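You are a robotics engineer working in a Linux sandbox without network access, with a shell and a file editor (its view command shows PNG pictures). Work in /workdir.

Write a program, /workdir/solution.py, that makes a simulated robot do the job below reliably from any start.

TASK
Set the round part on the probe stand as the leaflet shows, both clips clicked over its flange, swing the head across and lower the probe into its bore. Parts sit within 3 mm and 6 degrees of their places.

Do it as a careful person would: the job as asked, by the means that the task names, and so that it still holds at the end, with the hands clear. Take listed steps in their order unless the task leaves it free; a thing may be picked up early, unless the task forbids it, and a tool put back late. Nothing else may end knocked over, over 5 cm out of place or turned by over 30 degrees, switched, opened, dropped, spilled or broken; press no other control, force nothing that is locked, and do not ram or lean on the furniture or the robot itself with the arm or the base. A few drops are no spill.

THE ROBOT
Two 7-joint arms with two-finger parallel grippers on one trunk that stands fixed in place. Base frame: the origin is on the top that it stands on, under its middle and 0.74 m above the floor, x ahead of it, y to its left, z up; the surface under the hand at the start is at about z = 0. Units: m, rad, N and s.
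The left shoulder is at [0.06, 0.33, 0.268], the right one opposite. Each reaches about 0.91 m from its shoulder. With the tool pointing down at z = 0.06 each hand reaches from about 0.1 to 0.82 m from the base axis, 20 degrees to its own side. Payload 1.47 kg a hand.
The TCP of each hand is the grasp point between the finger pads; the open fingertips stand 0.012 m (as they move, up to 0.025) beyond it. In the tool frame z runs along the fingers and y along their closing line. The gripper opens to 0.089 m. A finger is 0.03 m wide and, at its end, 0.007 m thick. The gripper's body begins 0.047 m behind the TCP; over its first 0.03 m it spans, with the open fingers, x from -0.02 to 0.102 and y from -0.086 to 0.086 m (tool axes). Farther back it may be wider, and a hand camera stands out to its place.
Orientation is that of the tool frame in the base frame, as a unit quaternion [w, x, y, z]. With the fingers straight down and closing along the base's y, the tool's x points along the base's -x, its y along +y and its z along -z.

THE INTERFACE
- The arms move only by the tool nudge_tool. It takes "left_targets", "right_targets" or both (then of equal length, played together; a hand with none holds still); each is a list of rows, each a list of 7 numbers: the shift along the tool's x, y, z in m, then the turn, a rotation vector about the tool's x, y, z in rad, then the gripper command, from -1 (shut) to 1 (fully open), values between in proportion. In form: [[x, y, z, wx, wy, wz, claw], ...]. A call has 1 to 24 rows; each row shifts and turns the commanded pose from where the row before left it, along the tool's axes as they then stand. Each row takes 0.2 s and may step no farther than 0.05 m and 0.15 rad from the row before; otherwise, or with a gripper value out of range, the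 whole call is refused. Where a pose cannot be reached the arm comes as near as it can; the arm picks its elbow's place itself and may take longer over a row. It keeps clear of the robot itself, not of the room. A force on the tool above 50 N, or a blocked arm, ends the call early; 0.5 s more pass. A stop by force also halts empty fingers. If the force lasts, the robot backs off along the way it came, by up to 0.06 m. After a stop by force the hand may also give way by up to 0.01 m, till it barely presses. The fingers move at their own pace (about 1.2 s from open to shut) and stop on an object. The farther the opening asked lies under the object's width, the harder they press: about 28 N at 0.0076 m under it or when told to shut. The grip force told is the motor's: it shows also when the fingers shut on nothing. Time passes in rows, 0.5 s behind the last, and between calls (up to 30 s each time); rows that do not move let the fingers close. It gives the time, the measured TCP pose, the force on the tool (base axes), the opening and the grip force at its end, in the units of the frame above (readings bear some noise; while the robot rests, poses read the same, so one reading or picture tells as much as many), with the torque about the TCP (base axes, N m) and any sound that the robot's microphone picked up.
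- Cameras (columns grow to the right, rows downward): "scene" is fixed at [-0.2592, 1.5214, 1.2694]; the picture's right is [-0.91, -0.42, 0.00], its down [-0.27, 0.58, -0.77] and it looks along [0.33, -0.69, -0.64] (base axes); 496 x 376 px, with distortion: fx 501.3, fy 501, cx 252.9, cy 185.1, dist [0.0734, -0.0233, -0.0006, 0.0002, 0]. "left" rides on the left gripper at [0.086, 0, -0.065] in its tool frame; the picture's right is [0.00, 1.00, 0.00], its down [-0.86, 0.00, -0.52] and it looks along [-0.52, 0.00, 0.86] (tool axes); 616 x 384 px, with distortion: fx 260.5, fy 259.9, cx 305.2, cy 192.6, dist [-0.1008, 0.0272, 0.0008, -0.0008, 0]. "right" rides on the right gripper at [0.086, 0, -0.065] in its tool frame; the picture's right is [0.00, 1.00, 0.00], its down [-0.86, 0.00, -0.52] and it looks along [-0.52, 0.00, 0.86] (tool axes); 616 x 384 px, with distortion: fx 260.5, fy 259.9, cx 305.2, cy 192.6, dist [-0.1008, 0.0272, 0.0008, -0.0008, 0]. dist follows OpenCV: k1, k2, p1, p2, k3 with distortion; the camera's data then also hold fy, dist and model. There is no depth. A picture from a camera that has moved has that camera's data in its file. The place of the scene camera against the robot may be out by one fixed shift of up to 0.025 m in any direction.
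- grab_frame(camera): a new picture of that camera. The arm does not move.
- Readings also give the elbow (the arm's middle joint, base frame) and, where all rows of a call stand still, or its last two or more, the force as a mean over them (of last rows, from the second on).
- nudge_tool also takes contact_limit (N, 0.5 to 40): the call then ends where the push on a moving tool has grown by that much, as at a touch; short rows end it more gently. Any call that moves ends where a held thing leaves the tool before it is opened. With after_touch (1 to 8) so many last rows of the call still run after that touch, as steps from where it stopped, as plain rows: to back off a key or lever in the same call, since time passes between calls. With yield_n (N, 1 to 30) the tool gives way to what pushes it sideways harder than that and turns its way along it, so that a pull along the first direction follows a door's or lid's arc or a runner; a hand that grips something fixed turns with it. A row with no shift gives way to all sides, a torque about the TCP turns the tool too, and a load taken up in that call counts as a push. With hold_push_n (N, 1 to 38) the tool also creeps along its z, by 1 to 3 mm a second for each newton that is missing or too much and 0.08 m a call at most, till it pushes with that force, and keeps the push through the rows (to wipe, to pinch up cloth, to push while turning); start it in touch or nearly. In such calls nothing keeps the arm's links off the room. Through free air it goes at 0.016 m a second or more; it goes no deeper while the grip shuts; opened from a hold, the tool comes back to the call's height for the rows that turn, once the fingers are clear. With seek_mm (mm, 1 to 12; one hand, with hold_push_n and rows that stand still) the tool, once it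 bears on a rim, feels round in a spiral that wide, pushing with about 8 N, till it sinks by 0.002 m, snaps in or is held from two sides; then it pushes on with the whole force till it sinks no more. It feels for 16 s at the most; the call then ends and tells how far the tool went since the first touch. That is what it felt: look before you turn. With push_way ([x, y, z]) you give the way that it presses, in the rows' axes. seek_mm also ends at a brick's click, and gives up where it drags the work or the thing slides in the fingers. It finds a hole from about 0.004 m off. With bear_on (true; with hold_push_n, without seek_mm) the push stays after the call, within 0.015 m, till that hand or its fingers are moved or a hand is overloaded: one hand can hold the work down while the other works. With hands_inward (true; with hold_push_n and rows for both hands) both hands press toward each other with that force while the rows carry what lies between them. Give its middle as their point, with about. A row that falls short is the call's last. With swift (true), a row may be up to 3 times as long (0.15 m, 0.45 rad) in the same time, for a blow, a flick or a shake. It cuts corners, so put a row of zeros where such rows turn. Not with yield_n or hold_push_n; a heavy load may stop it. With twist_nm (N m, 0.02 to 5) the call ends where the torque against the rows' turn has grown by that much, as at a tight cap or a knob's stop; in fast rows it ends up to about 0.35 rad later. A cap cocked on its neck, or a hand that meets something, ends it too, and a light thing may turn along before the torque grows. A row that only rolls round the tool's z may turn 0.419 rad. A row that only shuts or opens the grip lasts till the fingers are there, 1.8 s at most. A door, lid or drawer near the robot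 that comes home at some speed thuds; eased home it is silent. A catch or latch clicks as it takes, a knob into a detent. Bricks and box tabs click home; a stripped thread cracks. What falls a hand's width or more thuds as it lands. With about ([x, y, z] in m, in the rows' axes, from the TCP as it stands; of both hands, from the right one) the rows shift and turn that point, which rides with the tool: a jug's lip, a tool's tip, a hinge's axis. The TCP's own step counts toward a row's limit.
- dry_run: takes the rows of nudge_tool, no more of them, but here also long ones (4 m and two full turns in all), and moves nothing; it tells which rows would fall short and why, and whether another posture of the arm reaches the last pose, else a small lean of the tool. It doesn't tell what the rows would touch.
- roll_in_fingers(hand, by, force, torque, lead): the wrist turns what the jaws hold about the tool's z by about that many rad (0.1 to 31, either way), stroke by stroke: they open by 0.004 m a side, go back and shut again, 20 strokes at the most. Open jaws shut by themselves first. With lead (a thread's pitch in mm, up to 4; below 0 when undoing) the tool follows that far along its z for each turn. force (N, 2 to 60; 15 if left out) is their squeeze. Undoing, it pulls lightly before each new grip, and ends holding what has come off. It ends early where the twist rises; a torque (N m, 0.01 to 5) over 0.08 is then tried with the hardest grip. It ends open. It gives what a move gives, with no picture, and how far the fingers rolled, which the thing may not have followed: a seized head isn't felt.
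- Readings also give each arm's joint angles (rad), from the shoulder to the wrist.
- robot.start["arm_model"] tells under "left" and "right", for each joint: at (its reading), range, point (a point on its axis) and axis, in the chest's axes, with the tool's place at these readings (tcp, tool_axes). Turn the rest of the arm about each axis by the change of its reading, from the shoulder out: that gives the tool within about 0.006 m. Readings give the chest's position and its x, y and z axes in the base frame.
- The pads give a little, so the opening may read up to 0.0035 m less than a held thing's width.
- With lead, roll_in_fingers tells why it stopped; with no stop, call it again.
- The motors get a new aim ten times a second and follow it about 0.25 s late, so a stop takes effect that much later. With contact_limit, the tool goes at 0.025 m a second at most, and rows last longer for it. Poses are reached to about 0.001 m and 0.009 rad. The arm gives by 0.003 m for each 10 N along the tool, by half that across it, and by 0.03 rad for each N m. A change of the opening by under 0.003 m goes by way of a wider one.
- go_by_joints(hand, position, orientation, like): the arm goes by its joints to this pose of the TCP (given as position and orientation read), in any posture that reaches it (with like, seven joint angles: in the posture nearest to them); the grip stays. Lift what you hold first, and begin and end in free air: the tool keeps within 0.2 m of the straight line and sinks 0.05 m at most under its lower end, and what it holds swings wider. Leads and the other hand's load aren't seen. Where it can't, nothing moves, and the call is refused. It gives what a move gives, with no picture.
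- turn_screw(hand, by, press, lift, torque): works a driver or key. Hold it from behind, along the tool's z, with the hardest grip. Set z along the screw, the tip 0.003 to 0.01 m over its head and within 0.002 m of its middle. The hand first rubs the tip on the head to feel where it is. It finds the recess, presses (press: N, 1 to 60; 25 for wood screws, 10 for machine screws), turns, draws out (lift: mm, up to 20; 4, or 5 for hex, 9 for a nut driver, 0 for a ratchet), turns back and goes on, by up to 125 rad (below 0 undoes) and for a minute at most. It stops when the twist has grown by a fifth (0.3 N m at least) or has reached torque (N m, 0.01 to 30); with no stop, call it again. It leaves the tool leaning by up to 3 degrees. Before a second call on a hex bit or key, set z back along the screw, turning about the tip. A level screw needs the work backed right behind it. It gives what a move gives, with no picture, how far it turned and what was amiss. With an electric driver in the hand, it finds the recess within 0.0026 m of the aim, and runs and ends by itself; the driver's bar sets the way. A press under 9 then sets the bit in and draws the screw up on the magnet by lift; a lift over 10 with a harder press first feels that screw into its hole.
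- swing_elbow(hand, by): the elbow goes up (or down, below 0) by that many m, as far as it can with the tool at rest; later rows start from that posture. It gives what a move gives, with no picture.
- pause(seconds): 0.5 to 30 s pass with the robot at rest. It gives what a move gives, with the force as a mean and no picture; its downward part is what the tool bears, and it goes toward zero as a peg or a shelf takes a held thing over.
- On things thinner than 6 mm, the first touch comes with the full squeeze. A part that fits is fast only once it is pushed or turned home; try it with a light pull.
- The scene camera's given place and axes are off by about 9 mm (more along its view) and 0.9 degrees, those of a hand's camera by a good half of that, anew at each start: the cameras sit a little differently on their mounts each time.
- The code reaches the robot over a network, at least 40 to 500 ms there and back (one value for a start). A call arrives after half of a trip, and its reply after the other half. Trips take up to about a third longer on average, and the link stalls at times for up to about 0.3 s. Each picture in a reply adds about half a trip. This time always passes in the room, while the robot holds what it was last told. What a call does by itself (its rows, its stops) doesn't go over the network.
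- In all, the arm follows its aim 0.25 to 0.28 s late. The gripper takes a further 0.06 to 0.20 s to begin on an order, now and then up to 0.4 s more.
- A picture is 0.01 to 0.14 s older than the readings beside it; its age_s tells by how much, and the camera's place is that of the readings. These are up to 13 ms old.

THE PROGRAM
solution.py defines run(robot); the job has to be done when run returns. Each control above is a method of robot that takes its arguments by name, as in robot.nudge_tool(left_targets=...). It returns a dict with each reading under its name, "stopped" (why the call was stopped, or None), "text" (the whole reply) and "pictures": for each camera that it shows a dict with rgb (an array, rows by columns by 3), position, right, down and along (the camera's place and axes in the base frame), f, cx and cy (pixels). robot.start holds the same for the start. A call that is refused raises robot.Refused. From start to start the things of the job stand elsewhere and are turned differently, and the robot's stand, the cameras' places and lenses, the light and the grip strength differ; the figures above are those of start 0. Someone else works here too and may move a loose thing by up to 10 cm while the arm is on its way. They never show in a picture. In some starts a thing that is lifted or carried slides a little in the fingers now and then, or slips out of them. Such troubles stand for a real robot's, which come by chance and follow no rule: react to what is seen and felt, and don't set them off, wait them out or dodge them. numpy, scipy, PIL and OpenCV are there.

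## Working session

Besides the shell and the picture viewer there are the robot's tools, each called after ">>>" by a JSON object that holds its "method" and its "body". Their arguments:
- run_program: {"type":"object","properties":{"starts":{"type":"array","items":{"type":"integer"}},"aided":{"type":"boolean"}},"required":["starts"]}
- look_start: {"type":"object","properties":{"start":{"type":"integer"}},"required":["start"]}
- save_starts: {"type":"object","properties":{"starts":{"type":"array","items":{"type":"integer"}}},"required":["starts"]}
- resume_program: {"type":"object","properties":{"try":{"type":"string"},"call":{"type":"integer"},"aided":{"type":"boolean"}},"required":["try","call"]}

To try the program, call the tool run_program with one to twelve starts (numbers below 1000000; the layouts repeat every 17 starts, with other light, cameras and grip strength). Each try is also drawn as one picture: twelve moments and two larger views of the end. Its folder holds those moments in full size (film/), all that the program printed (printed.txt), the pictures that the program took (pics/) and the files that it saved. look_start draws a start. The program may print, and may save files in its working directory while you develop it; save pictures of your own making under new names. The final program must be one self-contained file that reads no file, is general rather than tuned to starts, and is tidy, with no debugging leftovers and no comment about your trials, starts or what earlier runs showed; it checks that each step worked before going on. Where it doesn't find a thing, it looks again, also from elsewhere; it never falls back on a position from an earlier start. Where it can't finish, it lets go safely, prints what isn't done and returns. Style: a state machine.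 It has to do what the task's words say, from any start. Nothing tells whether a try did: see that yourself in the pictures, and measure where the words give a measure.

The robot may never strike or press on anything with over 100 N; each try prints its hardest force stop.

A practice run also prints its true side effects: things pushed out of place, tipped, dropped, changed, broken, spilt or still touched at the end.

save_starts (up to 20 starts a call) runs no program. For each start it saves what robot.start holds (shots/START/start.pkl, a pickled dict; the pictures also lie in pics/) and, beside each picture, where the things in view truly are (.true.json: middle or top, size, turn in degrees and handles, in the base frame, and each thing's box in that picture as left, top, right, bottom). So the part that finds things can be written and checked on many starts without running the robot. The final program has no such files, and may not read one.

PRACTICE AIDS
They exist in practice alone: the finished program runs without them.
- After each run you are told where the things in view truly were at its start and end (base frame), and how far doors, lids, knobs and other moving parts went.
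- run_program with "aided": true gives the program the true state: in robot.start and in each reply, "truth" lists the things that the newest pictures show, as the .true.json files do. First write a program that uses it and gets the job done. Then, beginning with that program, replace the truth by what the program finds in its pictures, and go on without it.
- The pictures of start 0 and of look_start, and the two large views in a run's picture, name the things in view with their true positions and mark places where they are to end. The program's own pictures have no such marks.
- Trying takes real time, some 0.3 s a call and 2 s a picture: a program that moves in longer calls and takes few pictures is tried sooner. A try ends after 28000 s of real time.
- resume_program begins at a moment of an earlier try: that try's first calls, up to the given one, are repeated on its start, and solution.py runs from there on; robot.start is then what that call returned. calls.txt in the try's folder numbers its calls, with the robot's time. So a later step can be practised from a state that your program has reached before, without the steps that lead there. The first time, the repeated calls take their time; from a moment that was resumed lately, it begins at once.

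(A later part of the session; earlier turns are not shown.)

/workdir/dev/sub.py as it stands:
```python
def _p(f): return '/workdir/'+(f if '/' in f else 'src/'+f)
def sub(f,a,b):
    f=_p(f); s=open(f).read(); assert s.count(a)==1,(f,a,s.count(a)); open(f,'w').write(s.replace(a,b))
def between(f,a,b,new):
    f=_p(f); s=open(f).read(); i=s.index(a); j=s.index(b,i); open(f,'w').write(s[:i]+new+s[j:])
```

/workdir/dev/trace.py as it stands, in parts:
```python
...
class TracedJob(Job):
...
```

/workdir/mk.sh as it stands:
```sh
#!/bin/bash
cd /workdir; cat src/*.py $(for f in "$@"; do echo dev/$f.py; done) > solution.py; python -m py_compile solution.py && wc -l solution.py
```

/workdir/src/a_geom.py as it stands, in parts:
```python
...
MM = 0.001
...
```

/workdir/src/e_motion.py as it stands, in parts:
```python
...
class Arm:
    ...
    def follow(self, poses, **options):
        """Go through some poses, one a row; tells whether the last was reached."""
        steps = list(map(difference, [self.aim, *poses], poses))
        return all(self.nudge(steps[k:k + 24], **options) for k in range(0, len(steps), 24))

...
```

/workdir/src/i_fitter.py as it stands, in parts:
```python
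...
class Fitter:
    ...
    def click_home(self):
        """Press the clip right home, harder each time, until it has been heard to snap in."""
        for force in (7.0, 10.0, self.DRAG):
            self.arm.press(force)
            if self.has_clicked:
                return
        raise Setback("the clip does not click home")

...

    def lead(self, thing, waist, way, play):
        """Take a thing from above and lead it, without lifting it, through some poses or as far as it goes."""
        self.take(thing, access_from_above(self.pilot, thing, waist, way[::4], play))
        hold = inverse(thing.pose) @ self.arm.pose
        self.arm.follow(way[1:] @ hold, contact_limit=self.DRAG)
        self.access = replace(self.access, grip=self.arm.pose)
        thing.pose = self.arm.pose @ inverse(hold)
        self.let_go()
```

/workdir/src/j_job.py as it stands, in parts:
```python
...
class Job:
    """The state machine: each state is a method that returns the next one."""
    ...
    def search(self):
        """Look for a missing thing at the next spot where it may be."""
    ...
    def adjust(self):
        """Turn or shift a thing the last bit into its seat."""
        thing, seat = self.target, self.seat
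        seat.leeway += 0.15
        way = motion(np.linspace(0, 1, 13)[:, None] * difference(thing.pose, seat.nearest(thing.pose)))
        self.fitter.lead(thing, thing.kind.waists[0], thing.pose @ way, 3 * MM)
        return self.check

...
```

>>> {"method": "run_program", "body": {"starts": [126,127,128,129,130,131,132,133,134,135,136,137]}}

```text
start 126: the program ran to its end; ended at 1106 s after 618 calls; force stops 0; side effects: none; picture: runs/046_start126/film.png
truly, at the start (base frame, m): glass insert middle [0.11, 0.639, 0.007], turned 137.0 degrees; round part middle [0.358, 0.684, 0.012], turned -108.0 degrees; centring pin middle [0.147, 0.54, 0.019], turned -163.0 degrees; centring pin middle [0.259, 0.383, 0.019], turned -41.0 degrees; centring pin middle [0.189, 0.395, 0.019], turned -2.0 degrees; stage clip middle [0.075, 0.556, 0.007], turned 39.0 degrees; stage clip middle [0.274, 0.266, 0.007], turned -178.0 degrees; clear window ring middle [0.436, 0.071, 0.004], turned 90.0 degrees; leaflet middle [0.623, -0.115, 0.133], turned -90.0 degrees; blue bezel middle [0.276, 0.088, 0.004], turned -90.0 degrees; blue mandrel middle [0.058, 0.75, 0.025], turned 90.0 degrees; blue mandrel middle [0.112, 0.75, 0.025], turned 90.0 degrees; blue mandrel middle [0.058, 0.804, 0.025], turned 90.0 degrees; datum ball middle [0.166, 0.75, 0.031], turned 90.0 degrees; lamp housing middle [0.291, -0.115, 0.037], turned -90.0 degrees; blue mandrel middle [0.112, 0.804, 0.025], turned 90.0 degrees
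truly, at the end (base frame, m): glass insert middle [0.264, 0.517, 0.042], turned -14.0 degrees; round part middle [0.264, 0.516, 0.061], turned -178.0 degrees; centring pin middle [0.239, 0.492, 0.047], turned 43.0 degrees; centring pin middle [0.299, 0.518, 0.047], turned 44.0 degrees; centring pin middle [0.239, 0.543, 0.047], turned -80.0 degrees; stage clip middle [0.264, 0.477, 0.052], turned 179.0 degrees; stage clip middle [0.264, 0.559, 0.052], turned 1.0 degrees; small probe head middle [0.304, 0.503, 0.15], slid to 0.05 (shut 0.0, open 0.05); swivel column middle [0.386, 0.518, 0.118], turned to 89.8 degrees (shut 0.0, open 90.0); pin holder middle [0.345, 0.284, 0.01], turned -94.0 degrees; leaflet middle [0.576, 0.366, 0.133], turned -87.0 degrees; datum ball middle [0.166, 0.75, 0.031], turned 90.0 degrees; blue bezel middle [0.276, 0.088, 0.004], turned -90.0 degrees
truly, parts that move: small probe head slides from 0 (shut) to 50 (open) mm: 0 at the start, 0 to 50 on the way, 50 at the end; swivel column turns from 0 (shut) to 90 (open) degrees: 0 at the start, 0 to 90 on the way, 89.8 at the end
setback: the hand is caught, or has lost its load
setback: the round part does not sit as it should
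setback: the arm stopped on its way (stopped (left hand): the held thing left the tool; the commanded pose is now the measured one)
done: the part is clipped to the stand and the probe is in its bore
real 1450 cpu 160 seated 7

start 127: the program ran to its end; ended at 962 s after 535 calls; force stops 0; side effects: none; picture: runs/046_start127/film.png
truly, at the start (base frame, m): glass insert middle [0.379, 0.482, 0.007], turned 31.0 degrees; round part middle [0.168, 0.769, 0.012], turned -67.0 degrees; centring pin middle [0.239, 0.523, 0.012], turned -69.0 degrees; centring pin middle [0.309, 0.311, 0.019], turned 180.0 degrees; centring pin middle [0.272, 0.348, 0.006], turned 166.0 degrees; stage clip middle [0.244, 0.33, 0.007], turned -178.0 degrees; stage clip middle [0.154, 0.65, 0.007], turned -67.0 degrees; leaflet middle [0.623, -0.015, 0.133], turned -90.0 degrees; blue mandrel middle [0.058, 0.85, 0.025], turned 90.0 degrees; blue mandrel middle [0.112, 0.85, 0.025], turned 90.0 degrees; datum ball middle [0.166, 0.85, 0.031], turned 90.0 degrees; blue mandrel middle [0.058, 0.904, 0.025], turned 90.0 degrees; blue mandrel middle [0.112, 0.904, 0.025], turned 90.0 degrees; clear window ring middle [0.436, 0.171, 0.004], turned 90.0 degrees; lamp housing middle [0.291, -0.015, 0.037], turned -90.0 degrees; mandrel holder middle [0.139, 0.877, 0.01], turned -90.0 degrees
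truly, at the end (base frame, m): round part middle [0.264, 0.619, 0.061], turned -90.0 degrees; centring pin middle [0.299, 0.618, 0.047], turned 96.0 degrees; stage clip middle [0.264, 0.658, 0.052], turned 0.0 degrees; small probe head middle [0.304, 0.603, 0.15], slid to 0.0499 (shut 0.0, open 0.05); swivel column middle [0.386, 0.618, 0.118], turned to 89.7 degrees (shut 0.0, open 90.0); pin holder middle [0.267, 0.441, 0.01], turned -89.0 degrees; leaflet middle [0.566, 0.465, 0.133], turned -96.0 degrees; datum ball middle [0.166, 0.85, 0.031], turned 90.0 degrees; blue bezel middle [0.276, 0.188, 0.004], turned -90.0 degrees; blue mandrel middle [0.112, 0.85, 0.025], turned 90.0 degrees
truly, parts that move: small probe head slides from 0 (shut) to 50 (open) mm: 0 at the start, 0 to 49.9 on the way, 49.9 at the end; swivel column turns from 0 (shut) to 90 (open) degrees: 0 at the start, 0 to 90 on the way, 89.7 at the end
done: the part is clipped to the stand and the probe is in its bore
real 1326 cpu 133 seated 7

start 128: the program ran to its end; ended at 1051 s after 574 calls; force stops 0; side effects: none; picture: runs/046_start128/film.png
truly, at the start (base frame, m): glass insert middle [0.332, 0.699, 0.007], turned 154.0 degrees; round part middle [0.118, 0.499, 0.012], turned 167.0 degrees; centring pin middle [0.24, 0.425, 0.019], turned 40.0 degrees; centring pin middle [0.193, 0.333, 0.019], turned -72.0 degrees; centring pin middle [0.389, 0.38, 0.019], turned 106.0 degrees; stage clip middle [0.403, 0.42, 0.007], turned 63.0 degrees; stage clip middle [0.197, 0.257, 0.007], turned -84.0 degrees; clear window ring middle [0.436, 0.071, 0.004], turned 90.0 degrees; leaflet middle [0.623, -0.115, 0.133], turned -90.0 degrees; blue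 mandrel middle [0.058, 0.75, 0.025], turned 90.0 degrees; blue mandrel middle [0.112, 0.75, 0.025], turned 90.0 degrees; blue mandrel middle [0.058, 0.804, 0.025], turned 90.0 degrees; datum ball middle [0.166, 0.75, 0.031], turned 90.0 degrees; blue mandrel middle [0.112, 0.804, 0.025], turned 90.0 degrees; datum ball middle [0.166, 0.804, 0.031], turned 90.0 degrees; carrying knob middle [-0.01, 0.818, 0.02], turned 90.0 degrees
truly, at the end (base frame, m): glass insert middle [0.264, 0.517, 0.042], turned 77.0 degrees; round part middle [0.264, 0.518, 0.061], turned 135.0 degrees; centring pin middle [0.299, 0.518, 0.047], turned 113.0 degrees; centring pin middle [0.239, 0.492, 0.047], turned 17.0 degrees; centring pin middle [0.239, 0.543, 0.047], turned 44.0 degrees; stage clip middle [0.264, 0.559, 0.052], turned -1.0 degrees; stage clip middle [0.264, 0.478, 0.052], turned 180.0 degrees; small probe head middle [0.304, 0.503, 0.15], slid to 0.05 (shut 0.0, open 0.05); swivel column middle [0.386, 0.518, 0.118], turned to 89.8 degrees (shut 0.0, open 90.0); pin holder middle [0.279, 0.32, 0.01], turned -83.0 degrees; datum ball middle [0.166, 0.75, 0.031], turned 90.0 degrees; blue mandrel middle [0.112, 0.75, 0.025], turned 90.0 degrees; datum ball middle [0.22, 0.804, 0.031], turned 90.0 degrees; leaflet middle [0.561, 0.361, 0.133], turned -88.0 degrees; datum ball middle [0.166, 0.804, 0.031], turned 90.0 degrees; mandrel holder middle [0.139, 0.777, 0.01], turned -90.0 degrees
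truly, parts that move: small probe head slides from 0 (shut) to 50 (open) mm: 0 at the start, 0 to 50 on the way, 50 at the end; swivel column turns from 0 (shut) to 90 (open) degrees: 0 at the start, 0 to 90 on the way, 89.8 at the end
setback: the clip does not go into its hole
done: the part is clipped to the stand and the probe is in its bore
real 1454 cpu 141 seated 7

start 129: the program ran to its end; ended at 761 s after 494 calls; force stops 0; side effects: none; picture: runs/046_start129/film.png
truly, at the start (base frame, m): glass insert middle [0.318, 0.694, 0.007], turned -121.0 degrees; round part middle [0.152, 0.658, 0.012], turned 6.0 degrees; centring pin middle [0.252, 0.266, 0.006], turned -8.0 degrees; centring pin middle [0.146, 0.481, 0.019], turned 26.0 degrees; centring pin middle [0.32, 0.235, 0.019], turned 79.0 degrees; stage clip middle [0.373, 0.257, 0.007], turned 52.0 degrees; stage clip middle [0.205, 0.387, 0.007], turned 177.0 degrees; clear window ring middle [0.436, 0.071, 0.004], turned 90.0 degrees; blue mandrel middle [0.058, 0.75, 0.025], turned 90.0 degrees; blue mandrel middle [0.112, 0.75, 0.025], turned 90.0 degrees; blue mandrel middle [0.058, 0.804, 0.025], turned 90.0 degrees; datum ball middle [0.166, 0.75, 0.031], turned 90.0 degrees; blue mandrel middle [0.112, 0.804, 0.025], turned 90.0 degrees; datum ball middle [0.166, 0.804, 0.031], turned 90.0 degrees; blue bezel middle [0.276, 0.088, 0.004], turned -90.0 degrees; carrying knob middle [-0.01, 0.818, 0.02], turned 90.0 degrees
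truly, at the end (base frame, m): glass insert middle [0.263, 0.517, 0.042], turned 169.0 degrees; round part middle [0.264, 0.519, 0.061], turned 53.0 degrees; centring pin middle [0.239, 0.493, 0.047], turned -125.0 degrees; centring pin middle [0.238, 0.544, 0.047], turned -37.0 degrees; centring pin middle [0.3, 0.518, 0.047], turned 161.0 degrees; stage clip middle [0.264, 0.559, 0.052], turned -1.0 degrees; stage clip middle [0.264, 0.478, 0.052], turned 179.0 degrees; small probe head middle [0.304, 0.503, 0.15], slid to 0.05 (shut 0.0, open 0.05); swivel column middle [0.386, 0.518, 0.118], turned to 89.7 degrees (shut 0.0, open 90.0); pin holder middle [0.273, 0.349, 0.01], turned -97.0 degrees; datum ball middle [0.166, 0.75, 0.031], turned 90.0 degrees; blue mandrel middle [0.112, 0.75, 0.025], turned 90.0 degrees; datum ball middle [0.22, 0.804, 0.031], turned 90.0 degrees; leaflet middle [0.6, 0.455, 0.133], turned -90.0 degrees; datum ball middle [0.166, 0.804, 0.031], turned 90.0 degrees; mandrel holder middle [0.139, 0.777, 0.01], turned -90.0 degrees
truly, parts that move: small probe head slides from 0 (shut) to 50 (open) mm: 0 at the start, 0 to 50 on the way, 50 at the end; swivel column turns from 0 (shut) to 90 (open) degrees: 0 at the start, 0 to 90 on the way, 89.7 at the end
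done: the part is clipped to the stand and the probe is in its bore
real 1129 cpu 118 seated 7

start 130: the program ran to its end; ended at 800 s after 478 calls; force stops 0; side effects: none; picture: runs/046_start130/film.png
truly, at the start (base frame, m): glass insert middle [0.147, 0.66, 0.007], turned 18.0 degrees; round part middle [0.346, 0.694, 0.012], turned 96.0 degrees; centring pin middle [0.381, 0.381, 0.019], turned 86.0 degrees; centring pin middle [0.173, 0.583, 0.019], turned -131.0 degrees; centring pin middle [0.124, 0.575, 0.019], turned -129.0 degrees; stage clip middle [0.247, 0.618, 0.007], turned 30.0 degrees; stage clip middle [0.232, 0.192, 0.007], turned 66.0 degrees; blue mandrel middle [0.058, 0.75, 0.025], turned 90.0 degrees; blue mandrel middle [0.112, 0.75, 0.025], turned 90.0 degrees; blue mandrel middle [0.058, 0.804, 0.025], turned 90.0 degrees; datum ball middle [0.166, 0.75, 0.031], turned 90.0 degrees; blue mandrel middle [0.112, 0.804, 0.025], turned 90.0 degrees; datum ball middle [0.166, 0.804, 0.031], turned 90.0 degrees; carrying knob middle [-0.01, 0.818, 0.02], turned 90.0 degrees; mandrel holder middle [0.139, 0.777, 0.01], turned -90.0 degrees; leaflet middle [0.623, -0.115, 0.133], turned -90.0 degrees
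truly, at the end (base frame, m): glass insert middle [0.263, 0.518, 0.042], turned -80.0 degrees; round part middle [0.264, 0.518, 0.061], turned 8.0 degrees; centring pin middle [0.299, 0.518, 0.047], turned -150.0 degrees; centring pin middle [0.239, 0.544, 0.047], turned -161.0 degrees; centring pin middle [0.238, 0.493, 0.047], turned -56.0 degrees; stage clip middle [0.264, 0.559, 0.052], turned 0.0 degrees; stage clip middle [0.264, 0.478, 0.052], turned -180.0 degrees; small probe head middle [0.304, 0.503, 0.15], slid to 0.05 (shut 0.0, open 0.05); swivel column middle [0.386, 0.518, 0.118], turned to 89.8 degrees (shut 0.0, open 90.0); pin holder middle [0.269, 0.34, 0.01], turned -90.0 degrees; datum ball middle [0.166, 0.75, 0.031], turned 90.0 degrees; leaflet middle [0.557, 0.432, 0.133], turned -92.0 degrees; blue mandrel middle [0.112, 0.75, 0.025], turned 90.0 degrees; datum ball middle [0.22, 0.804, 0.031], turned 90.0 degrees; datum ball middle [0.166, 0.804, 0.031], turned 90.0 degrees; mandrel holder middle [0.139, 0.777, 0.01], turned -90.0 degrees
truly, parts that move: small probe head slides from 0 (shut) to 50 (open) mm: 0 at the start, 0 to 50 on the way, 50 at the end; swivel column turns from 0 (shut) to 90 (open) degrees: 0 at the start, 0 to 90 on the way, 89.8 at the end
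done: the part is clipped to the stand and the probe is in its bore
real 1123 cpu 105 seated 7

start 131: the program ran to its end; ended at 1039 s after 600 calls; force stops 0; side effects: none; picture: runs/046_start131/film.png
truly, at the start (base frame, m): glass insert middle [0.218, 0.529, 0.007], turned 157.0 degrees; round part middle [0.077, 0.488, 0.012], turned -30.0 degrees; centring pin middle [0.236, 0.14, 0.019], turned 132.0 degrees; centring pin middle [0.141, 0.211, 0.019], turned -44.0 degrees; centring pin middle [0.477, 0.352, 0.019], turned 106.0 degrees; stage clip middle [0.145, 0.457, 0.01], turned -26.0 degrees; stage clip middle [0.186, 0.274, 0.007], turned -176.0 degrees; clear window ring middle [0.436, -0.029, 0.004], turned 90.0 degrees; blue mandrel middle [0.058, 0.704, 0.025], turned 90.0 degrees; leaflet middle [0.623, -0.215, 0.133], turned -90.0 degrees; blue bezel middle [0.276, -0.012, 0.004], turned -90.0 degrees; blue mandrel middle [0.112, 0.704, 0.025], turned 90.0 degrees; blue mandrel middle [0.058, 0.65, 0.025], turned 90.0 degrees; datum ball middle [0.166, 0.704, 0.031], turned 90.0 degrees; carrying knob middle [-0.01, 0.718, 0.02], turned 90.0 degrees; blue mandrel middle [0.112, 0.65, 0.025], turned 90.0 degrees
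truly, at the end (base frame, m): glass insert middle [0.263, 0.418, 0.042], turned 171.0 degrees; round part middle [0.263, 0.419, 0.061], turned 12.0 degrees; centring pin middle [0.239, 0.393, 0.047], turned -166.0 degrees; centring pin middle [0.299, 0.418, 0.047], turned 101.0 degrees; centring pin middle [0.238, 0.444, 0.047], turned 31.0 degrees; stage clip middle [0.264, 0.378, 0.052], turned 178.0 degrees; stage clip middle [0.264, 0.459, 0.052], turned -1.0 degrees; small probe head middle [0.304, 0.403, 0.15], slid to 0.05 (shut 0.0, open 0.05); swivel column middle [0.386, 0.418, 0.118], turned to 89.8 degrees (shut 0.0, open 90.0); pin holder middle [0.27, 0.243, 0.01], turned -89.0 degrees; datum ball middle [0.22, 0.704, 0.031], turned 90.0 degrees; datum ball middle [0.166, 0.704, 0.031], turned 90.0 degrees; mandrel holder middle [0.139, 0.677, 0.01], turned -90.0 degrees; leaflet middle [0.614, 0.332, 0.133], turned -89.0 degrees
truly, parts that move: small probe head slides from 0 (shut) to 50 (open) mm: 0 at the start, 0 to 50 on the way, 50 at the end; swivel column turns from 0 (shut) to 90 (open) degrees: 0 at the start, 0 to 90 on the way, 89.8 at the end
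done: the part is clipped to the stand and the probe is in its bore
real 1408 cpu 144 seated 7

start 132: the program ran to its end; ended at 1601 s after 758 calls; force stops 0; side effects: none; picture: runs/046_start132/film.png
truly, at the start (base frame, m): glass insert middle [0.348, 0.656, 0.007], turned 74.0 degrees; round part middle [0.406, 0.361, 0.012], turned 32.0 degrees; centring pin middle [0.205, 0.208, 0.006], turned 5.0 degrees; centring pin middle [0.197, 0.25, 0.006], turned 163.0 degrees; centring pin middle [0.16, 0.486, 0.019], turned 88.0 degrees; stage clip middle [0.325, 0.248, 0.007], turned 110.0 degrees; stage clip middle [0.24, 0.615, 0.007], turned 47.0 degrees; clear window ring middle [0.436, 0.071, 0.004], turned 90.0 degrees; blue bezel middle [0.276, 0.088, 0.004], turned -90.0 degrees; lamp housing middle [0.292, -0.115, 0.037], turned -90.0 degrees; blue mandrel middle [0.058, 0.75, 0.025], turned 90.0 degrees; blue mandrel middle [0.112, 0.75, 0.025], turned 90.0 degrees; blue mandrel middle [0.058, 0.804, 0.025], turned 90.0 degrees; datum ball middle [0.166, 0.75, 0.031], turned 90.0 degrees; leaflet middle [0.623, -0.115, 0.133], turned -90.0 degrees; blue mandrel middle [0.112, 0.804, 0.025], turned 90.0 degrees
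truly, at the end (base frame, m): glass insert middle [0.265, 0.518, 0.042], turned 6.0 degrees; round part middle [0.265, 0.519, 0.061], turned 130.0 degrees; centring pin middle [0.238, 0.543, 0.047], turned -21.0 degrees; centring pin middle [0.239, 0.493, 0.047], turned -170.0 degrees; centring pin middle [0.3, 0.518, 0.047], turned 151.0 degrees; stage clip middle [0.264, 0.559, 0.052], turned -1.0 degrees; stage clip middle [0.264, 0.478, 0.052], turned -180.0 degrees; small probe head middle [0.304, 0.503, 0.15], slid to 0.05 (shut 0.0, open 0.05); swivel column middle [0.386, 0.518, 0.118], turned to 89.7 degrees (shut 0.0, open 90.0); datum ball middle [0.166, 0.75, 0.031], turned 90.0 degrees; blue mandrel middle [0.112, 0.75, 0.025], turned 90.0 degrees; blue mandrel middle [0.058, 0.75, 0.025], turned 90.0 degrees; mandrel holder middle [0.139, 0.777, 0.01], turned -90.0 degrees; pin holder middle [0.258, 0.333, 0.01], turned -92.0 degrees; datum ball middle [0.166, 0.804, 0.031], turned 90.0 degrees; datum ball middle [0.22, 0.804, 0.031], turned 90.0 degrees
truly, parts that move: small probe head slides from 0 (shut) to 50 (open) mm: 0 at the start, 0 to 50 on the way, 50 at the end; swivel column turns from 0 (shut) to 90 (open) degrees: 0 at the start, 0 to 89.9 on the way, 89.7 at the end
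setback: the right clip does not sit as it should
setback: the right clip has sprung out again
done: the part is clipped to the stand and the probe is in its bore
real 1870 cpu 185 seated 7

start 133: the program ran to its end; ended at 949 s after 546 calls; force stops 0; side effects: none; picture: runs/046_start133/film.png
truly, at the start (base frame, m): glass insert middle [0.2, 0.463, 0.007], turned 4.0 degrees; round part middle [0.389, 0.182, 0.012], turned 174.0 degrees; centring pin middle [0.259, 0.228, 0.019], turned -23.0 degrees; centring pin middle [0.096, 0.436, 0.019], turned -71.0 degrees; centring pin middle [0.214, 0.001, 0.019], turned 47.0 degrees; stage clip middle [0.148, 0.231, 0.007], turned -82.0 degrees; stage clip middle [0.376, 0.107, 0.007], turned -74.0 degrees; leaflet middle [0.594, 0.181, 0.133], turned -88.0 degrees; carrying knob middle [-0.01, 0.68, 0.02], turned 90.0 degrees; black thumb nut middle [0.014, 0.742, 0.007], turned 90.0 degrees; blue mandrel middle [0.058, 0.604, 0.025], turned 90.0 degrees; blue mandrel middle [0.112, 0.604, 0.025], turned 90.0 degrees; black thumb nut middle [0.014, 0.8, 0.007], turned 90.0 degrees; carrying knob middle [-0.01, 0.618, 0.02], turned 90.0 degrees; clear window ring middle [0.436, -0.129, 0.004], turned 90.0 degrees; inspection pallet middle [0.159, 0.785, 0.037], turned -90.0 degrees
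truly, at the end (base frame, m): glass insert middle [0.264, 0.318, 0.042], turned -104.0 degrees; round part middle [0.265, 0.318, 0.061], turned 117.0 degrees; centring pin middle [0.3, 0.318, 0.047], turned 136.0 degrees; centring pin middle [0.238, 0.293, 0.047], turned -60.0 degrees; centring pin middle [0.239, 0.343, 0.047], turned -145.0 degrees; stage clip middle [0.264, 0.278, 0.052], turned 180.0 degrees; stage clip middle [0.264, 0.358, 0.052], turned 0.0 degrees; small probe head middle [0.304, 0.302, 0.15], slid to 0.05 (shut 0.0, open 0.05); swivel column middle [0.386, 0.318, 0.118], turned to 90.0 degrees (shut 0.0, open 90.0); mandrel holder middle [0.139, 0.577, 0.01], turned -90.0 degrees; blue mandrel middle [0.058, 0.55, 0.025], turned 90.0 degrees; blue mandrel middle [0.058, 0.604, 0.025], turned 90.0 degrees; pin holder middle [0.269, 0.14, 0.01], turned -90.0 degrees; carrying knob middle [-0.01, 0.618, 0.02], turned 90.0 degrees; carrying knob middle [-0.01, 0.68, 0.02], turned 90.0 degrees
truly, parts that move: small probe head slides from 0 (shut) to 50 (open) mm: 0 at the start, 0 to 50 on the way, 50 at the end; swivel column turns from 0 (shut) to 90 (open) degrees: 0 at the start, 0 to 90 on the way, 90 at the end
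done: the part is clipped to the stand and the probe is in its bore
real 1281 cpu 130 seated 7

start 134: the program ran to its end; ended at 924 s after 564 calls; force stops 0; side effects: none; picture: runs/046_start134/film.png
truly, at the start (base frame, m): glass insert middle [0.219, 0.657, 0.007], turned -125.0 degrees; round part middle [0.389, 0.646, 0.012], turned -152.0 degrees; centring pin middle [0.188, 0.336, 0.019], turned 114.0 degrees; centring pin middle [0.144, 0.461, 0.019], turned -27.0 degrees; centring pin middle [0.442, 0.219, 0.019], turned -34.0 degrees; stage clip middle [0.148, 0.593, 0.016], turned 46.0 degrees; stage clip middle [0.356, 0.317, 0.007], turned 79.0 degrees; clear window ring middle [0.436, 0.071, 0.004], turned 90.0 degrees; leaflet middle [0.623, -0.115, 0.133], turned -90.0 degrees; blue mandrel middle [0.058, 0.75, 0.025], turned 90.0 degrees; blue mandrel middle [0.112, 0.75, 0.025], turned 90.0 degrees; blue bezel middle [0.276, 0.088, 0.004], turned -90.0 degrees; blue mandrel middle [0.058, 0.804, 0.025], turned 90.0 degrees; datum ball middle [0.166, 0.75, 0.031], turned 90.0 degrees; blue mandrel middle [0.112, 0.804, 0.025], turned 90.0 degrees; lamp housing middle [0.291, -0.115, 0.037], turned -90.0 degrees
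truly, at the end (base frame, m): glass insert middle [0.264, 0.517, 0.042], turned 72.0 degrees; round part middle [0.264, 0.517, 0.061], turned 118.0 degrees; centring pin middle [0.3, 0.518, 0.047], turned -44.0 degrees; centring pin middle [0.239, 0.543, 0.047], turned -142.0 degrees; centring pin middle [0.238, 0.493, 0.047], turned -10.0 degrees; stage clip middle [0.264, 0.478, 0.052], turned -180.0 degrees; stage clip middle [0.264, 0.558, 0.052], turned 0.0 degrees; small probe head middle [0.304, 0.503, 0.15], slid to 0.05 (shut 0.0, open 0.05); swivel column middle [0.386, 0.518, 0.118], turned to 89.8 degrees (shut 0.0, open 90.0); pin holder middle [0.269, 0.34, 0.01], turned -90.0 degrees; datum ball middle [0.166, 0.75, 0.031], turned 90.0 degrees; blue mandrel middle [0.112, 0.75, 0.025], turned 90.0 degrees; leaflet middle [0.57, 0.394, 0.133], turned -90.0 degrees; datum ball middle [0.22, 0.804, 0.031], turned 90.0 degrees; datum ball middle [0.166, 0.804, 0.031], turned 90.0 degrees; mandrel holder middle [0.139, 0.777, 0.01], turned -90.0 degrees
truly, parts that move: small probe head slides from 0 (shut) to 50 (open) mm: 0 at the start, 0 to 50 on the way, 50 at the end; swivel column turns from 0 (shut) to 90 (open) degrees: 0 at the start, 0 to 90 on the way, 89.8 at the end
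done: the part is clipped to the stand and the probe is in its bore
real 1289 cpu 144 seated 7

start 135: the program ran to its end; ended at 855 s after 521 calls; force stops 0; side effects: none; picture: runs/046_start135/film.png
truly, at the start (base frame, m): glass insert middle [0.116, 0.551, 0.007], turned 21.0 degrees; round part middle [0.089, 0.443, 0.012], turned -172.0 degrees; centring pin middle [0.057, 0.227, 0.019], turned 154.0 degrees; centring pin middle [0.157, 0.272, 0.019], turned -171.0 degrees; centring pin middle [0.295, 0.153, 0.019], turned 86.0 degrees; stage clip middle [0.397, 0.31, 0.007], turned -157.0 degrees; stage clip middle [0.242, 0.132, 0.007], turned -110.0 degrees; clear window ring middle [0.436, -0.029, 0.004], turned 90.0 degrees; leaflet middle [0.589, 0.263, 0.133], turned -92.0 degrees; blue bezel middle [0.276, -0.012, 0.004], turned -90.0 degrees; blue mandrel middle [0.058, 0.704, 0.025], turned 90.0 degrees; blue mandrel middle [0.112, 0.704, 0.025], turned 90.0 degrees; blue mandrel middle [0.058, 0.65, 0.025], turned 90.0 degrees; datum ball middle [0.166, 0.704, 0.031], turned 90.0 degrees; carrying knob middle [-0.01, 0.718, 0.02], turned 90.0 degrees; blue mandrel middle [0.112, 0.65, 0.025], turned 90.0 degrees
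truly, at the end (base frame, m): glass insert middle [0.264, 0.417, 0.042], turned -56.0 degrees; round part middle [0.263, 0.418, 0.061], turned -159.0 degrees; centring pin middle [0.238, 0.443, 0.047], turned -163.0 degrees; centring pin middle [0.299, 0.418, 0.047], turned 27.0 degrees; centring pin middle [0.239, 0.393, 0.047], turned 53.0 degrees; stage clip middle [0.264, 0.459, 0.052], turned 0.0 degrees; stage clip middle [0.264, 0.378, 0.052], turned 180.0 degrees; small probe head middle [0.304, 0.403, 0.15], slid to 0.05 (shut 0.0, open 0.05); swivel column middle [0.386, 0.418, 0.118], turned to 89.9 degrees (shut 0.0, open 90.0); pin holder middle [0.269, 0.24, 0.01], turned -90.0 degrees; datum ball middle [0.22, 0.704, 0.031], turned 90.0 degrees; datum ball middle [0.166, 0.704, 0.031], turned 90.0 degrees; mandrel holder middle [0.139, 0.677, 0.01], turned -90.0 degrees; leaflet middle [0.589, 0.263, 0.133], turned -92.0 degrees
truly, parts that move: small probe head slides from 0 (shut) to 50 (open) mm: 0 at the start, 0 to 50 on the way, 50 at the end; swivel column turns from 0 (shut) to 90 (open) degrees: 0 at the start, 0 to 90 on the way, 89.9 at the end
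done: the part is clipped to the stand and the probe is in its bore
real 1233 cpu 129 seated 7

start 136: the program ran to its end; ended at 1013 s after 565 calls; force stops 0; side effects: none; picture: runs/046_start136/film.png
truly, at the start (base frame, m): glass insert middle [0.332, 0.675, 0.007], turned 53.0 degrees; round part middle [0.126, 0.548, 0.012], turned -125.0 degrees; centring pin middle [0.351, 0.215, 0.019], turned -169.0 degrees; centring pin middle [0.081, 0.405, 0.019], turned -157.0 degrees; centring pin middle [0.16, 0.37, 0.006], turned -149.0 degrees; stage clip middle [0.198, 0.33, 0.007], turned -29.0 degrees; stage clip middle [0.348, 0.356, 0.007], turned -23.0 degrees; leaflet middle [0.623, -0.115, 0.133], turned -90.0 degrees; blue mandrel middle [0.058, 0.75, 0.025], turned 90.0 degrees; blue mandrel middle [0.112, 0.75, 0.025], turned 90.0 degrees; blue mandrel middle [0.058, 0.804, 0.025], turned 90.0 degrees; datum ball middle [0.166, 0.75, 0.031], turned 90.0 degrees; blue mandrel middle [0.112, 0.804, 0.025], turned 90.0 degrees; datum ball middle [0.166, 0.804, 0.031], turned 90.0 degrees; carrying knob middle [-0.01, 0.818, 0.02], turned 90.0 degrees; mandrel holder middle [0.139, 0.777, 0.01], turned -90.0 degrees
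truly, at the end (base frame, m): round part middle [0.264, 0.519, 0.061], turned -137.0 degrees; centring pin middle [0.239, 0.544, 0.047], turned -140.0 degrees; centring pin middle [0.3, 0.518, 0.047], turned 14.0 degrees; centring pin middle [0.239, 0.492, 0.047], turned -178.0 degrees; stage clip middle [0.264, 0.477, 0.052], turned -179.0 degrees; stage clip middle [0.264, 0.559, 0.052], turned 0.0 degrees; small probe head middle [0.304, 0.503, 0.15], slid to 0.05 (shut 0.0, open 0.05); swivel column middle [0.386, 0.518, 0.118], turned to 89.8 degrees (shut 0.0, open 90.0); pin holder middle [0.269, 0.34, 0.01], turned -90.0 degrees; datum ball middle [0.166, 0.75, 0.031], turned 90.0 degrees; leaflet middle [0.586, 0.473, 0.133], turned -99.0 degrees; mandrel holder middle [0.139, 0.777, 0.01], turned -90.0 degrees
truly, parts that move: small probe head slides from 0 (shut) to 50 (open) mm: 0 at the start, 0 to 50 on the way, 50 at the end; swivel column turns from 0 (shut) to 90 (open) degrees: 0 at the start, 0 to 90 on the way, 89.8 at the end
done: the part is clipped to the stand and the probe is in its bore
real 1381 cpu 145 seated 7

start 137: the program ran to its end; ended at 1451 s after 891 calls; force stops 0; side effects: none; picture: runs/046_start137/film.png
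truly, at the start (base frame, m): glass insert middle [0.248, 0.472, 0.007], turned -74.0 degrees; round part middle [0.412, 0.451, 0.012], turned 124.0 degrees; centring pin middle [0.135, 0.239, 0.019], turned 46.0 degrees; centring pin middle [0.434, 0.239, 0.019], turned -155.0 degrees; centring pin middle [0.364, 0.024, 0.019], turned -148.0 degrees; stage clip middle [0.167, 0.078, 0.007], turned 103.0 degrees; stage clip middle [0.134, 0.111, 0.007], turned -176.0 degrees; small probe head middle [0.37, 0.4, 0.2], slid to 0.0 (shut 0.0, open 0.05); clear window ring middle [0.436, -0.129, 0.004], turned 90.0 degrees; leaflet middle [0.609, 0.245, 0.133], turned -94.0 degrees; swivel column middle [0.386, 0.318, 0.118], turned to 0.0 degrees (shut 0.0, open 90.0); blue bezel middle [0.276, -0.112, 0.004], turned -90.0 degrees; pin holder middle [0.229, 0.129, 0.01], turned -60.0 degrees; datum ball middle [0.22, 0.604, 0.031], turned 90.0 degrees; leaflet middle [0.393, 0.785, 0.133], turned -90.0 degrees; mandrel holder middle [0.139, 0.577, 0.01], turned -90.0 degrees
truly, at the end (base frame, m): glass insert middle [0.264, 0.319, 0.042], turned 176.0 degrees; round part middle [0.264, 0.319, 0.061], turned 71.0 degrees; centring pin middle [0.3, 0.318, 0.047], turned -25.0 degrees; centring pin middle [0.238, 0.344, 0.047], turned 150.0 degrees; centring pin middle [0.239, 0.293, 0.047], turned 121.0 degrees; stage clip middle [0.264, 0.277, 0.052], turned -180.0 degrees; stage clip middle [0.264, 0.359, 0.052], turned -1.0 degrees; small probe head middle [0.304, 0.302, 0.15], slid to 0.05 (shut 0.0, open 0.05); swivel column middle [0.386, 0.318, 0.118], turned to 90.0 degrees (shut 0.0, open 90.0); datum ball middle [0.166, 0.55, 0.031], turned 90.0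 degrees; blue mandrel middle [0.112, 0.55, 0.025], turned 90.0 degrees; mandrel holder middle [0.139, 0.577, 0.01], turned -90.0 degrees; blue mandrel middle [0.058, 0.604, 0.025], turned 90.0 degrees; pin holder middle [0.229, 0.129, 0.01], turned -60.0 degrees; carrying knob middle [-0.01, 0.618, 0.02], turned 90.0 degrees; leaflet middle [0.609, 0.245, 0.133], turned -94.0 degrees
truly, parts that move: small probe head slides from 0 (shut) to 50 (open) mm: 0 at the start, 0 to 50 on the way, 50 at the end; swivel column turns from 0 (shut) to 90 (open) degrees: 0 at the start, 0 to 90 on the way, 90 at the end
setback: the left clip does not sit as it should
setback: the left clip has sprung out again
setback: the arm stopped on its way (stopped (left hand): the held thing left the tool; the commanded pose is now the measured one)
setback: the hand is caught, or has lost its load
done: the part is clipped to the stand and the probe is in its bore
real 1860 cpu 246 seated 7
```

```bash
cd /workdir; cp -r src src_bak_1300; for r in 132 137; do echo == $r; ./lg 046_start$r | grep -A22 'STATE adjust' | grep -v ' go \|PIC' | cut -c1-190; ./lg 046_start$r | grep '# check the .* clip\|# review the .* clip'; done; echo == 128; ./lg 046_start128 | grep -B14 -A12 'does not go into' | grep -v ' go \|PIC' | cut -c1-220
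```

```text
== 132
# STATE adjust call 662
663 t1402.2 nudge1 [0. 0. 0.] c-0.50 -> [280. 475.1 140.1] F [-0.1, -0.6, -0.7] gap 21.6 0.0
666 t1408.1 nudge10 [-0. 0. 45.] c-0.50 {lim4.0} -> [264.3 469. 89.9] F [-0.3, -0.6, 0.0] gap 21.6 0.1
667 t1409.4 nudge2 [ 0.3 -0.3 0.6] c-0.50 {lim4.0} -> [264.3 468.9 88.9] F [0.5, 0.4, -2.0] gap 21.6 0.1
668 t1411.0 nudge1 [0. 0. 0.] c-1.00 -> [264.2 468.2 89.1] F [0.0, -2.7, -0.2] gap 16.1 28.4
669 t1414.4 nudge12 [-1.2 -0.1 -0.7] c-1.00 {lim13.0} -> [264.7 467.9 90.2] F [-1.4, 0.7, 1.1] gap 16.1 28.0 heard: pop
670 t1415.9 nudge1 [0. 0. 0.] c-0.50 -> [264.6 467.9 90.2] F [-0.6, -0.2, 0.0] gap 21.6 0.0
671 t1419.1 nudge8 [ 0.1 -0.2 -46.1] c-0.50 {lim13.0} -> [264.4 468.5 135.3] F [-0.1, 0.1, -0.2] gap 21.6 0.1
# STATE check call 671
# SETBACK the right clip has sprung out again
# STATE recover call 671
# STATE choose call 671
# STATE inspect call 671
673 t1423.2 nudge1 [0. 0. 0.] c1.00 -> [279.9 470.2 141.1] F [0.1, -0.5, -0.1] gap 88.9 0.1
# check the left clip 0.56 [-0.3 -0.2 0. 0. 0. 0.5]
# check the right clip 0.48 [ 0.1 -0.4 0. 0. 0. -5.9]
# check the right clip 0.56 [ 0.1 -0.1 0. 0. 0. -0.9]
# review the left clip 0.6 [ 0.4 -0.3 0. 0. 0. 0.3]
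# review the right clip 0.58 [ 0.3 0.2 0. 0. 0. -0.4]
== 137
# STATE adjust call 467
468 t782.7 nudge1 [0. 0. 0.] c-0.50 -> [241.8 284. 83.5] F [0.3, -1.2, 2.2] gap 22.2 0.1
476 t796.1 nudge11 [ 0. 0. 45.] c-0.50 {lim4.0} -> [264.3 367.3 89. ] F [-0.4, 0.0, 0.5] gap 22.2 0.1
477 t797.5 nudge1 [0. 0. 0.] c-1.00 -> [264.5 367.9 89. ] F [-0.2, 2.5, -0.6] gap 15.9 28.1
478 t800.4 nudge12 [-0.8 0.5 -0. ] c-1.00 {lim13.0} -> [265.2 368. 90. ] F [0.5, 0.2, 1.3] gap 15.9 28.3 heard: pop
479 t801.6 nudge1 [0. 0. 0.] c-0.50 -> [265.2 368. 89.9] F [0.7, 0.6, -0.4] gap 21.6 0.1
480 t804.3 nudge8 [ 0.2 -0.1 -46. ] c-0.50 {lim13.0} -> [265.1 368. 135.3] F [-0.4, 0.0, -0.3] gap 21.6 0.1
# STATE check call 480
# SETBACK the left clip has sprung out again
# STATE recover call 480
# STATE choose call 480
# STATE inspect call 480
--
# STATE adjust call 806
807 t1316.3 nudge1 [0. 0. 0.] c-0.04 -> [224.3 392.7 88.4] F [0.4, -0.4, 0.7] gap 42.3 0.1
814 t1327.3 nudge11 [-2.1 0.5 44.9] c-0.04 {lim4.0} -> [265.9 318.8 85.9] F [0.5, -0.2, 0.0] gap 42.3 0.0
815 t1328.2 nudge2 [ 0.4 -0.2 -0.7] c-0.04 {lim4.0} -> [265.2 319.3 87.1] F [-0.6, -0.7, 0.6] gap 42.3 0.1
816 t1329.4 nudge1 [0. 0. 0.] c-1.00 -> [265.1 319.3 87.1] F [0.0, 0.9, 0.2] gap 38.1 28.2
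817 t1332.4 nudge12 [-2. -1.7 0.7] c-1.00 {lim13.0} -> [264.6 318. 87.4] F [-0.5, -0.5, 1.1] gap 38.1 27.8
818 t1333.5 nudge1 [0. 0. 0.] c-0.04 -> [264.4 318. 87.4] F [-0.1, -0.4, 0.8] gap 42.7 0.1
819 t1336.3 nudge8 [ 0. -0.1 -45.4] c-0.04 {lim13.0} -> [263.4 318.9 131.1] F [-0.7, 0.5, 0.0] gap 42.7 0.1
# STATE check call 819
827 t1349.0 nudge1 [0. 0. 0.] c1.00 -> [254.2 327.8 144.7] F [0.2, 0.3, 0.1] gap 88.6 0.1
# check the left clip 0.63 [ 0.3 -0.1 0. 0. 0. 4. ]
# check the left clip 0.57 [ 0.9 0.1 0. 0. 0. -0.1]
# check the right clip 0.56 [-0.8 -0.1 0. 0. 0. -0.7]
# review the left clip 0.63 [ 0.2 -0.4 0. 0. 0. 0.8]
# review the right clip 0.64 [ 0.1 0.3 0. 0. 0. -0.1]
== 128
# load [0.2 0. 1.1] [ 0. -0.1 0. ]
446 t809.1 nudge8 [ -7.9 0. -44.5] c-1.00 {lim13.0} -> [253.8 318.1 113.8] F [-0.2, 0.7, -0.1] gap 16.2 27.8
# STATE put call 446
# load [0.3 0.1 1.1] [ 0. 0. -0.]
451 t815.8 nudge2 [ 0. -0. -0.] c-1.00 {lim4.0} -> [264.3 464.8 133.8] F [0.4, -0.7, 0.7] gap 16.2 28.0
452 t817.9 nudge5 [ 4.9 0. 27.6] c-1.00 {lim4.0} -> [263. 464.6 105.1] F [-0.7, -0.5, -0.1] gap 16.2 28.0
453 t819.5 nudge11 [ 3.6 -0.9 19.2] c-1.00 {lim4.0} -> [264.7 463.3 100.7] F [0.0, -0.2, 1.0] gap 16.2 28.2 stopped in row 4 touch
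454 t821.8 nudge8 [0. 0. 0.] c-1.00 {'hold_push_n': 6.0, } -> [265.1 463.8 100.6] F [-0.8, 1.2, 4.1] gap 16.2 27.6
455 t838.9 nudge8 [0. 0. 0.] c-1.00 {'hold_push_n': 8.0, , 'seek_mm': 4} -> [262.7 462.8 97.5] F [2.2, -3.0, 8.4] gap 16.2 27.8 went: [-0.0023, -0.0011, -0.003]
# height 12.0 -> 8.8 lim 4.0 off [-1.2 -1.5]
# STATE recover call 455
456 t841.3 nudge6 [ -6.3 -0.5 -35.6] c-1.00 {lim13.0} -> [259.2 461.9 130. ] F [-0.7, -0.1, 0.5] gap 16.2 28.2
# load [-0.7 0. -2.6] [-0. -0.4 -0. ]
461 t848.1 nudge2 [ 0.5 -0. 2.5] c-1.00 {lim4.0} -> [252.7 317.4 110.5] F [0.2, 0.3, 0.4] gap 16.2 28.4
462 t850.3 nudge5 [ 4.7 0. 27.6] c-1.00 {lim4.0} -> [252.1 318.6 83.7] F [-0.6, 0.3, -0.2] gap 16.2 27.6
463 t851.8 nudge11 [ 3. 1. 19.3] c-1.00 {lim4.0} -> [252.5 317.1 77.4] F [0.1, 0.7, 0.3] gap 16.2 27.9 stopped in row 4 touch
464 t854.2 nudge8 [0. 0. 0.] c-1.00 {'hold_push_n': 6.0, } -> [253. 317. 77.4] F [-3.0, 0.3, 5.8] gap 16.2 28.1
465 t859.1 nudge8 [0. 0. 0.] c-1.00 {'hold_push_n': 8.0, , 'seek_mm': 4} -> [250. 317.2 65.3] F [-0.5, 0.2, 0.5] gap 16.2 28.3 went: [-0.0031, -0.0001, -0.0119] SANK
```

```bash
cd /workdir; grep -c "leant\|touched" runs/046_*/log.txt | tr '\n' ' '; echo; grep -h -o "the left [a-z]* leant.*N" runs/046_*/log.txt; for r in 131; do ./lg 046_start$r | grep '^#' | grep 'holder\|height' | cut -c1-150; done; python - <<'EOF'
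import re,glob
for f in sorted(glob.glob('/workdir/runs/046*/log.txt')):
    best=(0,'')
    for l in open(f):
        m=re.search(r'F \[(.*?)\]',l)
        if m:
            F=sum(float(v)**2 for v in m.group(1).split(','))**.5
            best=max(best,(round(F,1),l[:40]))
    print(f.split('/')[3],best)
EOF
```

```text
runs/046_start126/log.txt:0 runs/046_start127/log.txt:0 runs/046_start128/log.txt:0 runs/046_start129/log.txt:0 runs/046_start130/log.txt:0 runs/046_start131/log.txt:0 runs/046_start132/log.txt:0 runs/046_start133/log.txt:0 runs/046_start134/log.txt:0 runs/046_start135/log.txt:0 runs/046_start136/log.txt:0 runs/046_start137/log.txt:0 
# holder q0.81 mid [268.5 240.2 10. ] tilt 0.0 axis 0 x -0/0
# height 2.1 -> 2.1 lim 3.2 off [-0.3 -0.2]
# height 3.8 -> 3.8 lim 8.0 off [ 0.2 -0.4]
# height -0.2 -> -0.2 lim 2.0 off [0.1 0. ]
# height 19.8 -> 4.7 lim 2.0 off [ 1.2 -0.7]
# height 0.0 -> 0.0 lim 2.0 off [-0.1 0.3]
# STATE inspect_holder call 281
# holder q0.81 mid [268.5 240.4 10. ] tilt 0.0 axis 0 x 0/0
# plan the holder [239. 194.] 4.0 lean 7 80 width 16.0 lift [ 0. -0. 45.] at [-51.9 -0. 29. ]
# height -0.2 -> -0.2 lim 2.0 off [0.2 0.2]
# height 1.4 -> 1.4 lim 4.0 off [ 0.5 -0.3]
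# STATE inspect_holder call 407
# holder q0.81 mid [268.1 240.6 10. ] tilt 0.0 axis 0 x 0/0
# plan the holder [239. 195.] 4.0 lean 32 80 width 16.0 lift [ 7. -5. 44.] at [-51.9 0. 27.5]
# height 3.1 -> -1.8 lim 2.0 off [ 4.8 -0.1]
# height 0.8 -> 0.8 lim 4.0 off [ 0.2 -0.3]
046_start126 (14.3, "113 t230.8 nudge8 [0. 0. 0.] c-1.00 {'ho")
046_start127 (10.1, "468 t846.8 nudge8 [0. 0. 0.] c-1.00 {'ho")
046_start128 (11.6, '549 t1008.9 nudge24 [  -6.7 -194.4    0.')
046_start129 (10.1, "153 t249.7 nudge8 [0. 0. 0.] c-1.00 {'ho")
046_start130 (9.5, '456 t762.4 nudge24 [  -6.2 -195.4    0.8')
046_start131 (10.9, "457 t805.9 nudge8 [0. 0. 0.] c-1.00 {'ho")
046_start132 (10.7, '750 t1584.5 nudge24 [-1.  -0.2 55.1] c-1')
046_start133 (9.8, "456 t794.2 nudge8 [0. 0. 0.] c-1.00 {'ho")
046_start134 (7.6, "454 t755.1 nudge8 [0. 0. 0.] c-1.00 {'ho")
046_start135 (8.6, "176 t307.0 nudge8 [0. 0. 0.] c-1.00 {'ho")
046_start136 (10.3, "172 t314.1 nudge8 [0. 0. 0.] c-1.00 {'ho")
046_start137 (10.0, '879 t1433.7 nudge24 [ 0.3 -0.  54.6] c-1')
```

```bash
cd /workdir; cat > t2.py <<'EOF'
exec(open('/workdir/dev/sub.py').read())
sub('i_fitter.py','def lead(self, thing, waist, way, play):','def lead(self, thing, waist, way, play, clicks=False):')
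sub('i_fitter.py','''        self.arm.follow(way[1:] @ hold, contact_limit=self.DRAG)
''','''        self.arm.follow(way[1:] @ hold, contact_limit=self.DRAG)
        if clicks:
            self.click_home()
''')
sub('j_job.py','thing.pose @ way, 3 * MM)','thing.pose @ way, 3 * MM, seat.clicks)')
EOF
python t2.py; cat > dev/res.py <<'EOF'
RESUME=[('046_start132',662),('046_start137',467)]
_restore=TracedJob.restore
def restore(s,d):
    s.arm.last_sound='snap'; return _restore(s,d)
TracedJob.restore=restore
_check=Job.check
def check(s):
    _check(s); return None
Job.check=check
EOF
ls runs/046_start132/s66*.pkl runs/046_start137/s46*.pkl; ./mk.sh hook trace res
```

```text
runs/046_start132/s662.pkl
runs/046_start137/s467.pkl
2434 solution.py
```

>>> {"method": "resume_program", "body": {"try": "046_start132", "call": 662}}

```text
start 132: the program ran to its end; ended at 1438 s after 21 calls; force stops 0; side effects: none; picture: runs/047_start132/film.png
truly, at the start (base frame, m): glass insert middle [0.348, 0.656, 0.007], turned 74.0 degrees; round part middle [0.406, 0.361, 0.012], turned 32.0 degrees; centring pin middle [0.205, 0.208, 0.006], turned 5.0 degrees; centring pin middle [0.197, 0.25, 0.006], turned 163.0 degrees; centring pin middle [0.16, 0.486, 0.019], turned 88.0 degrees; stage clip middle [0.325, 0.248, 0.007], turned 110.0 degrees; stage clip middle [0.24, 0.615, 0.007], turned 47.0 degrees; clear window ring middle [0.436, 0.071, 0.004], turned 90.0 degrees; blue bezel middle [0.276, 0.088, 0.004], turned -90.0 degrees; lamp housing middle [0.292, -0.115, 0.037], turned -90.0 degrees; blue mandrel middle [0.058, 0.75, 0.025], turned 90.0 degrees; blue mandrel middle [0.112, 0.75, 0.025], turned 90.0 degrees; blue mandrel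 middle [0.058, 0.804, 0.025], turned 90.0 degrees; datum ball middle [0.166, 0.75, 0.031], turned 90.0 degrees; leaflet middle [0.623, -0.115, 0.133], turned -90.0 degrees; blue mandrel middle [0.112, 0.804, 0.025], turned 90.0 degrees
truly, at the end (base frame, m): glass insert middle [0.265, 0.518, 0.042], turned 6.0 degrees; round part middle [0.265, 0.519, 0.061], turned 130.0 degrees; centring pin middle [0.238, 0.543, 0.047], turned -21.0 degrees; centring pin middle [0.239, 0.493, 0.047], turned -170.0 degrees; centring pin middle [0.3, 0.518, 0.047], turned 151.0 degrees; stage clip middle [0.264, 0.559, 0.052], turned -1.0 degrees; stage clip middle [0.264, 0.478, 0.052], turned -178.0 degrees; swivel column middle [0.386, 0.518, 0.118], turned to 0.0 degrees (shut 0.0, open 90.0); pin holder middle [0.258, 0.333, 0.01], turned -92.0 degrees; small probe head middle [0.37, 0.6, 0.2], slid to 0.0001 (shut 0.0, open 0.05); datum ball middle [0.166, 0.75, 0.031], turned 90.0 degrees; blue mandrel middle [0.112, 0.75, 0.025], turned 90.0 degrees; mandrel holder middle [0.139, 0.777, 0.01], turned -90.0 degrees; leaflet middle [0.623, 0.413, 0.133], turned -91.0 degrees; blue mandrel middle [0.058, 0.75, 0.025], turned 90.0 degrees; blue bezel middle [0.276, 0.088, 0.004], turned -90.0 degrees
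truly, parts that move: small probe head slides from 0 (shut) to 50 (open) mm: 0 at the start, 0 to 0.1 on the way, 0.1 at the end; swivel column turns from 0 (shut) to 90 (open) degrees: 0 at the start, 0 to 40.2 on the way, 0 at the end
not done: swinging the head across, lowering the probe
real 40 cpu 4 seated 7
```

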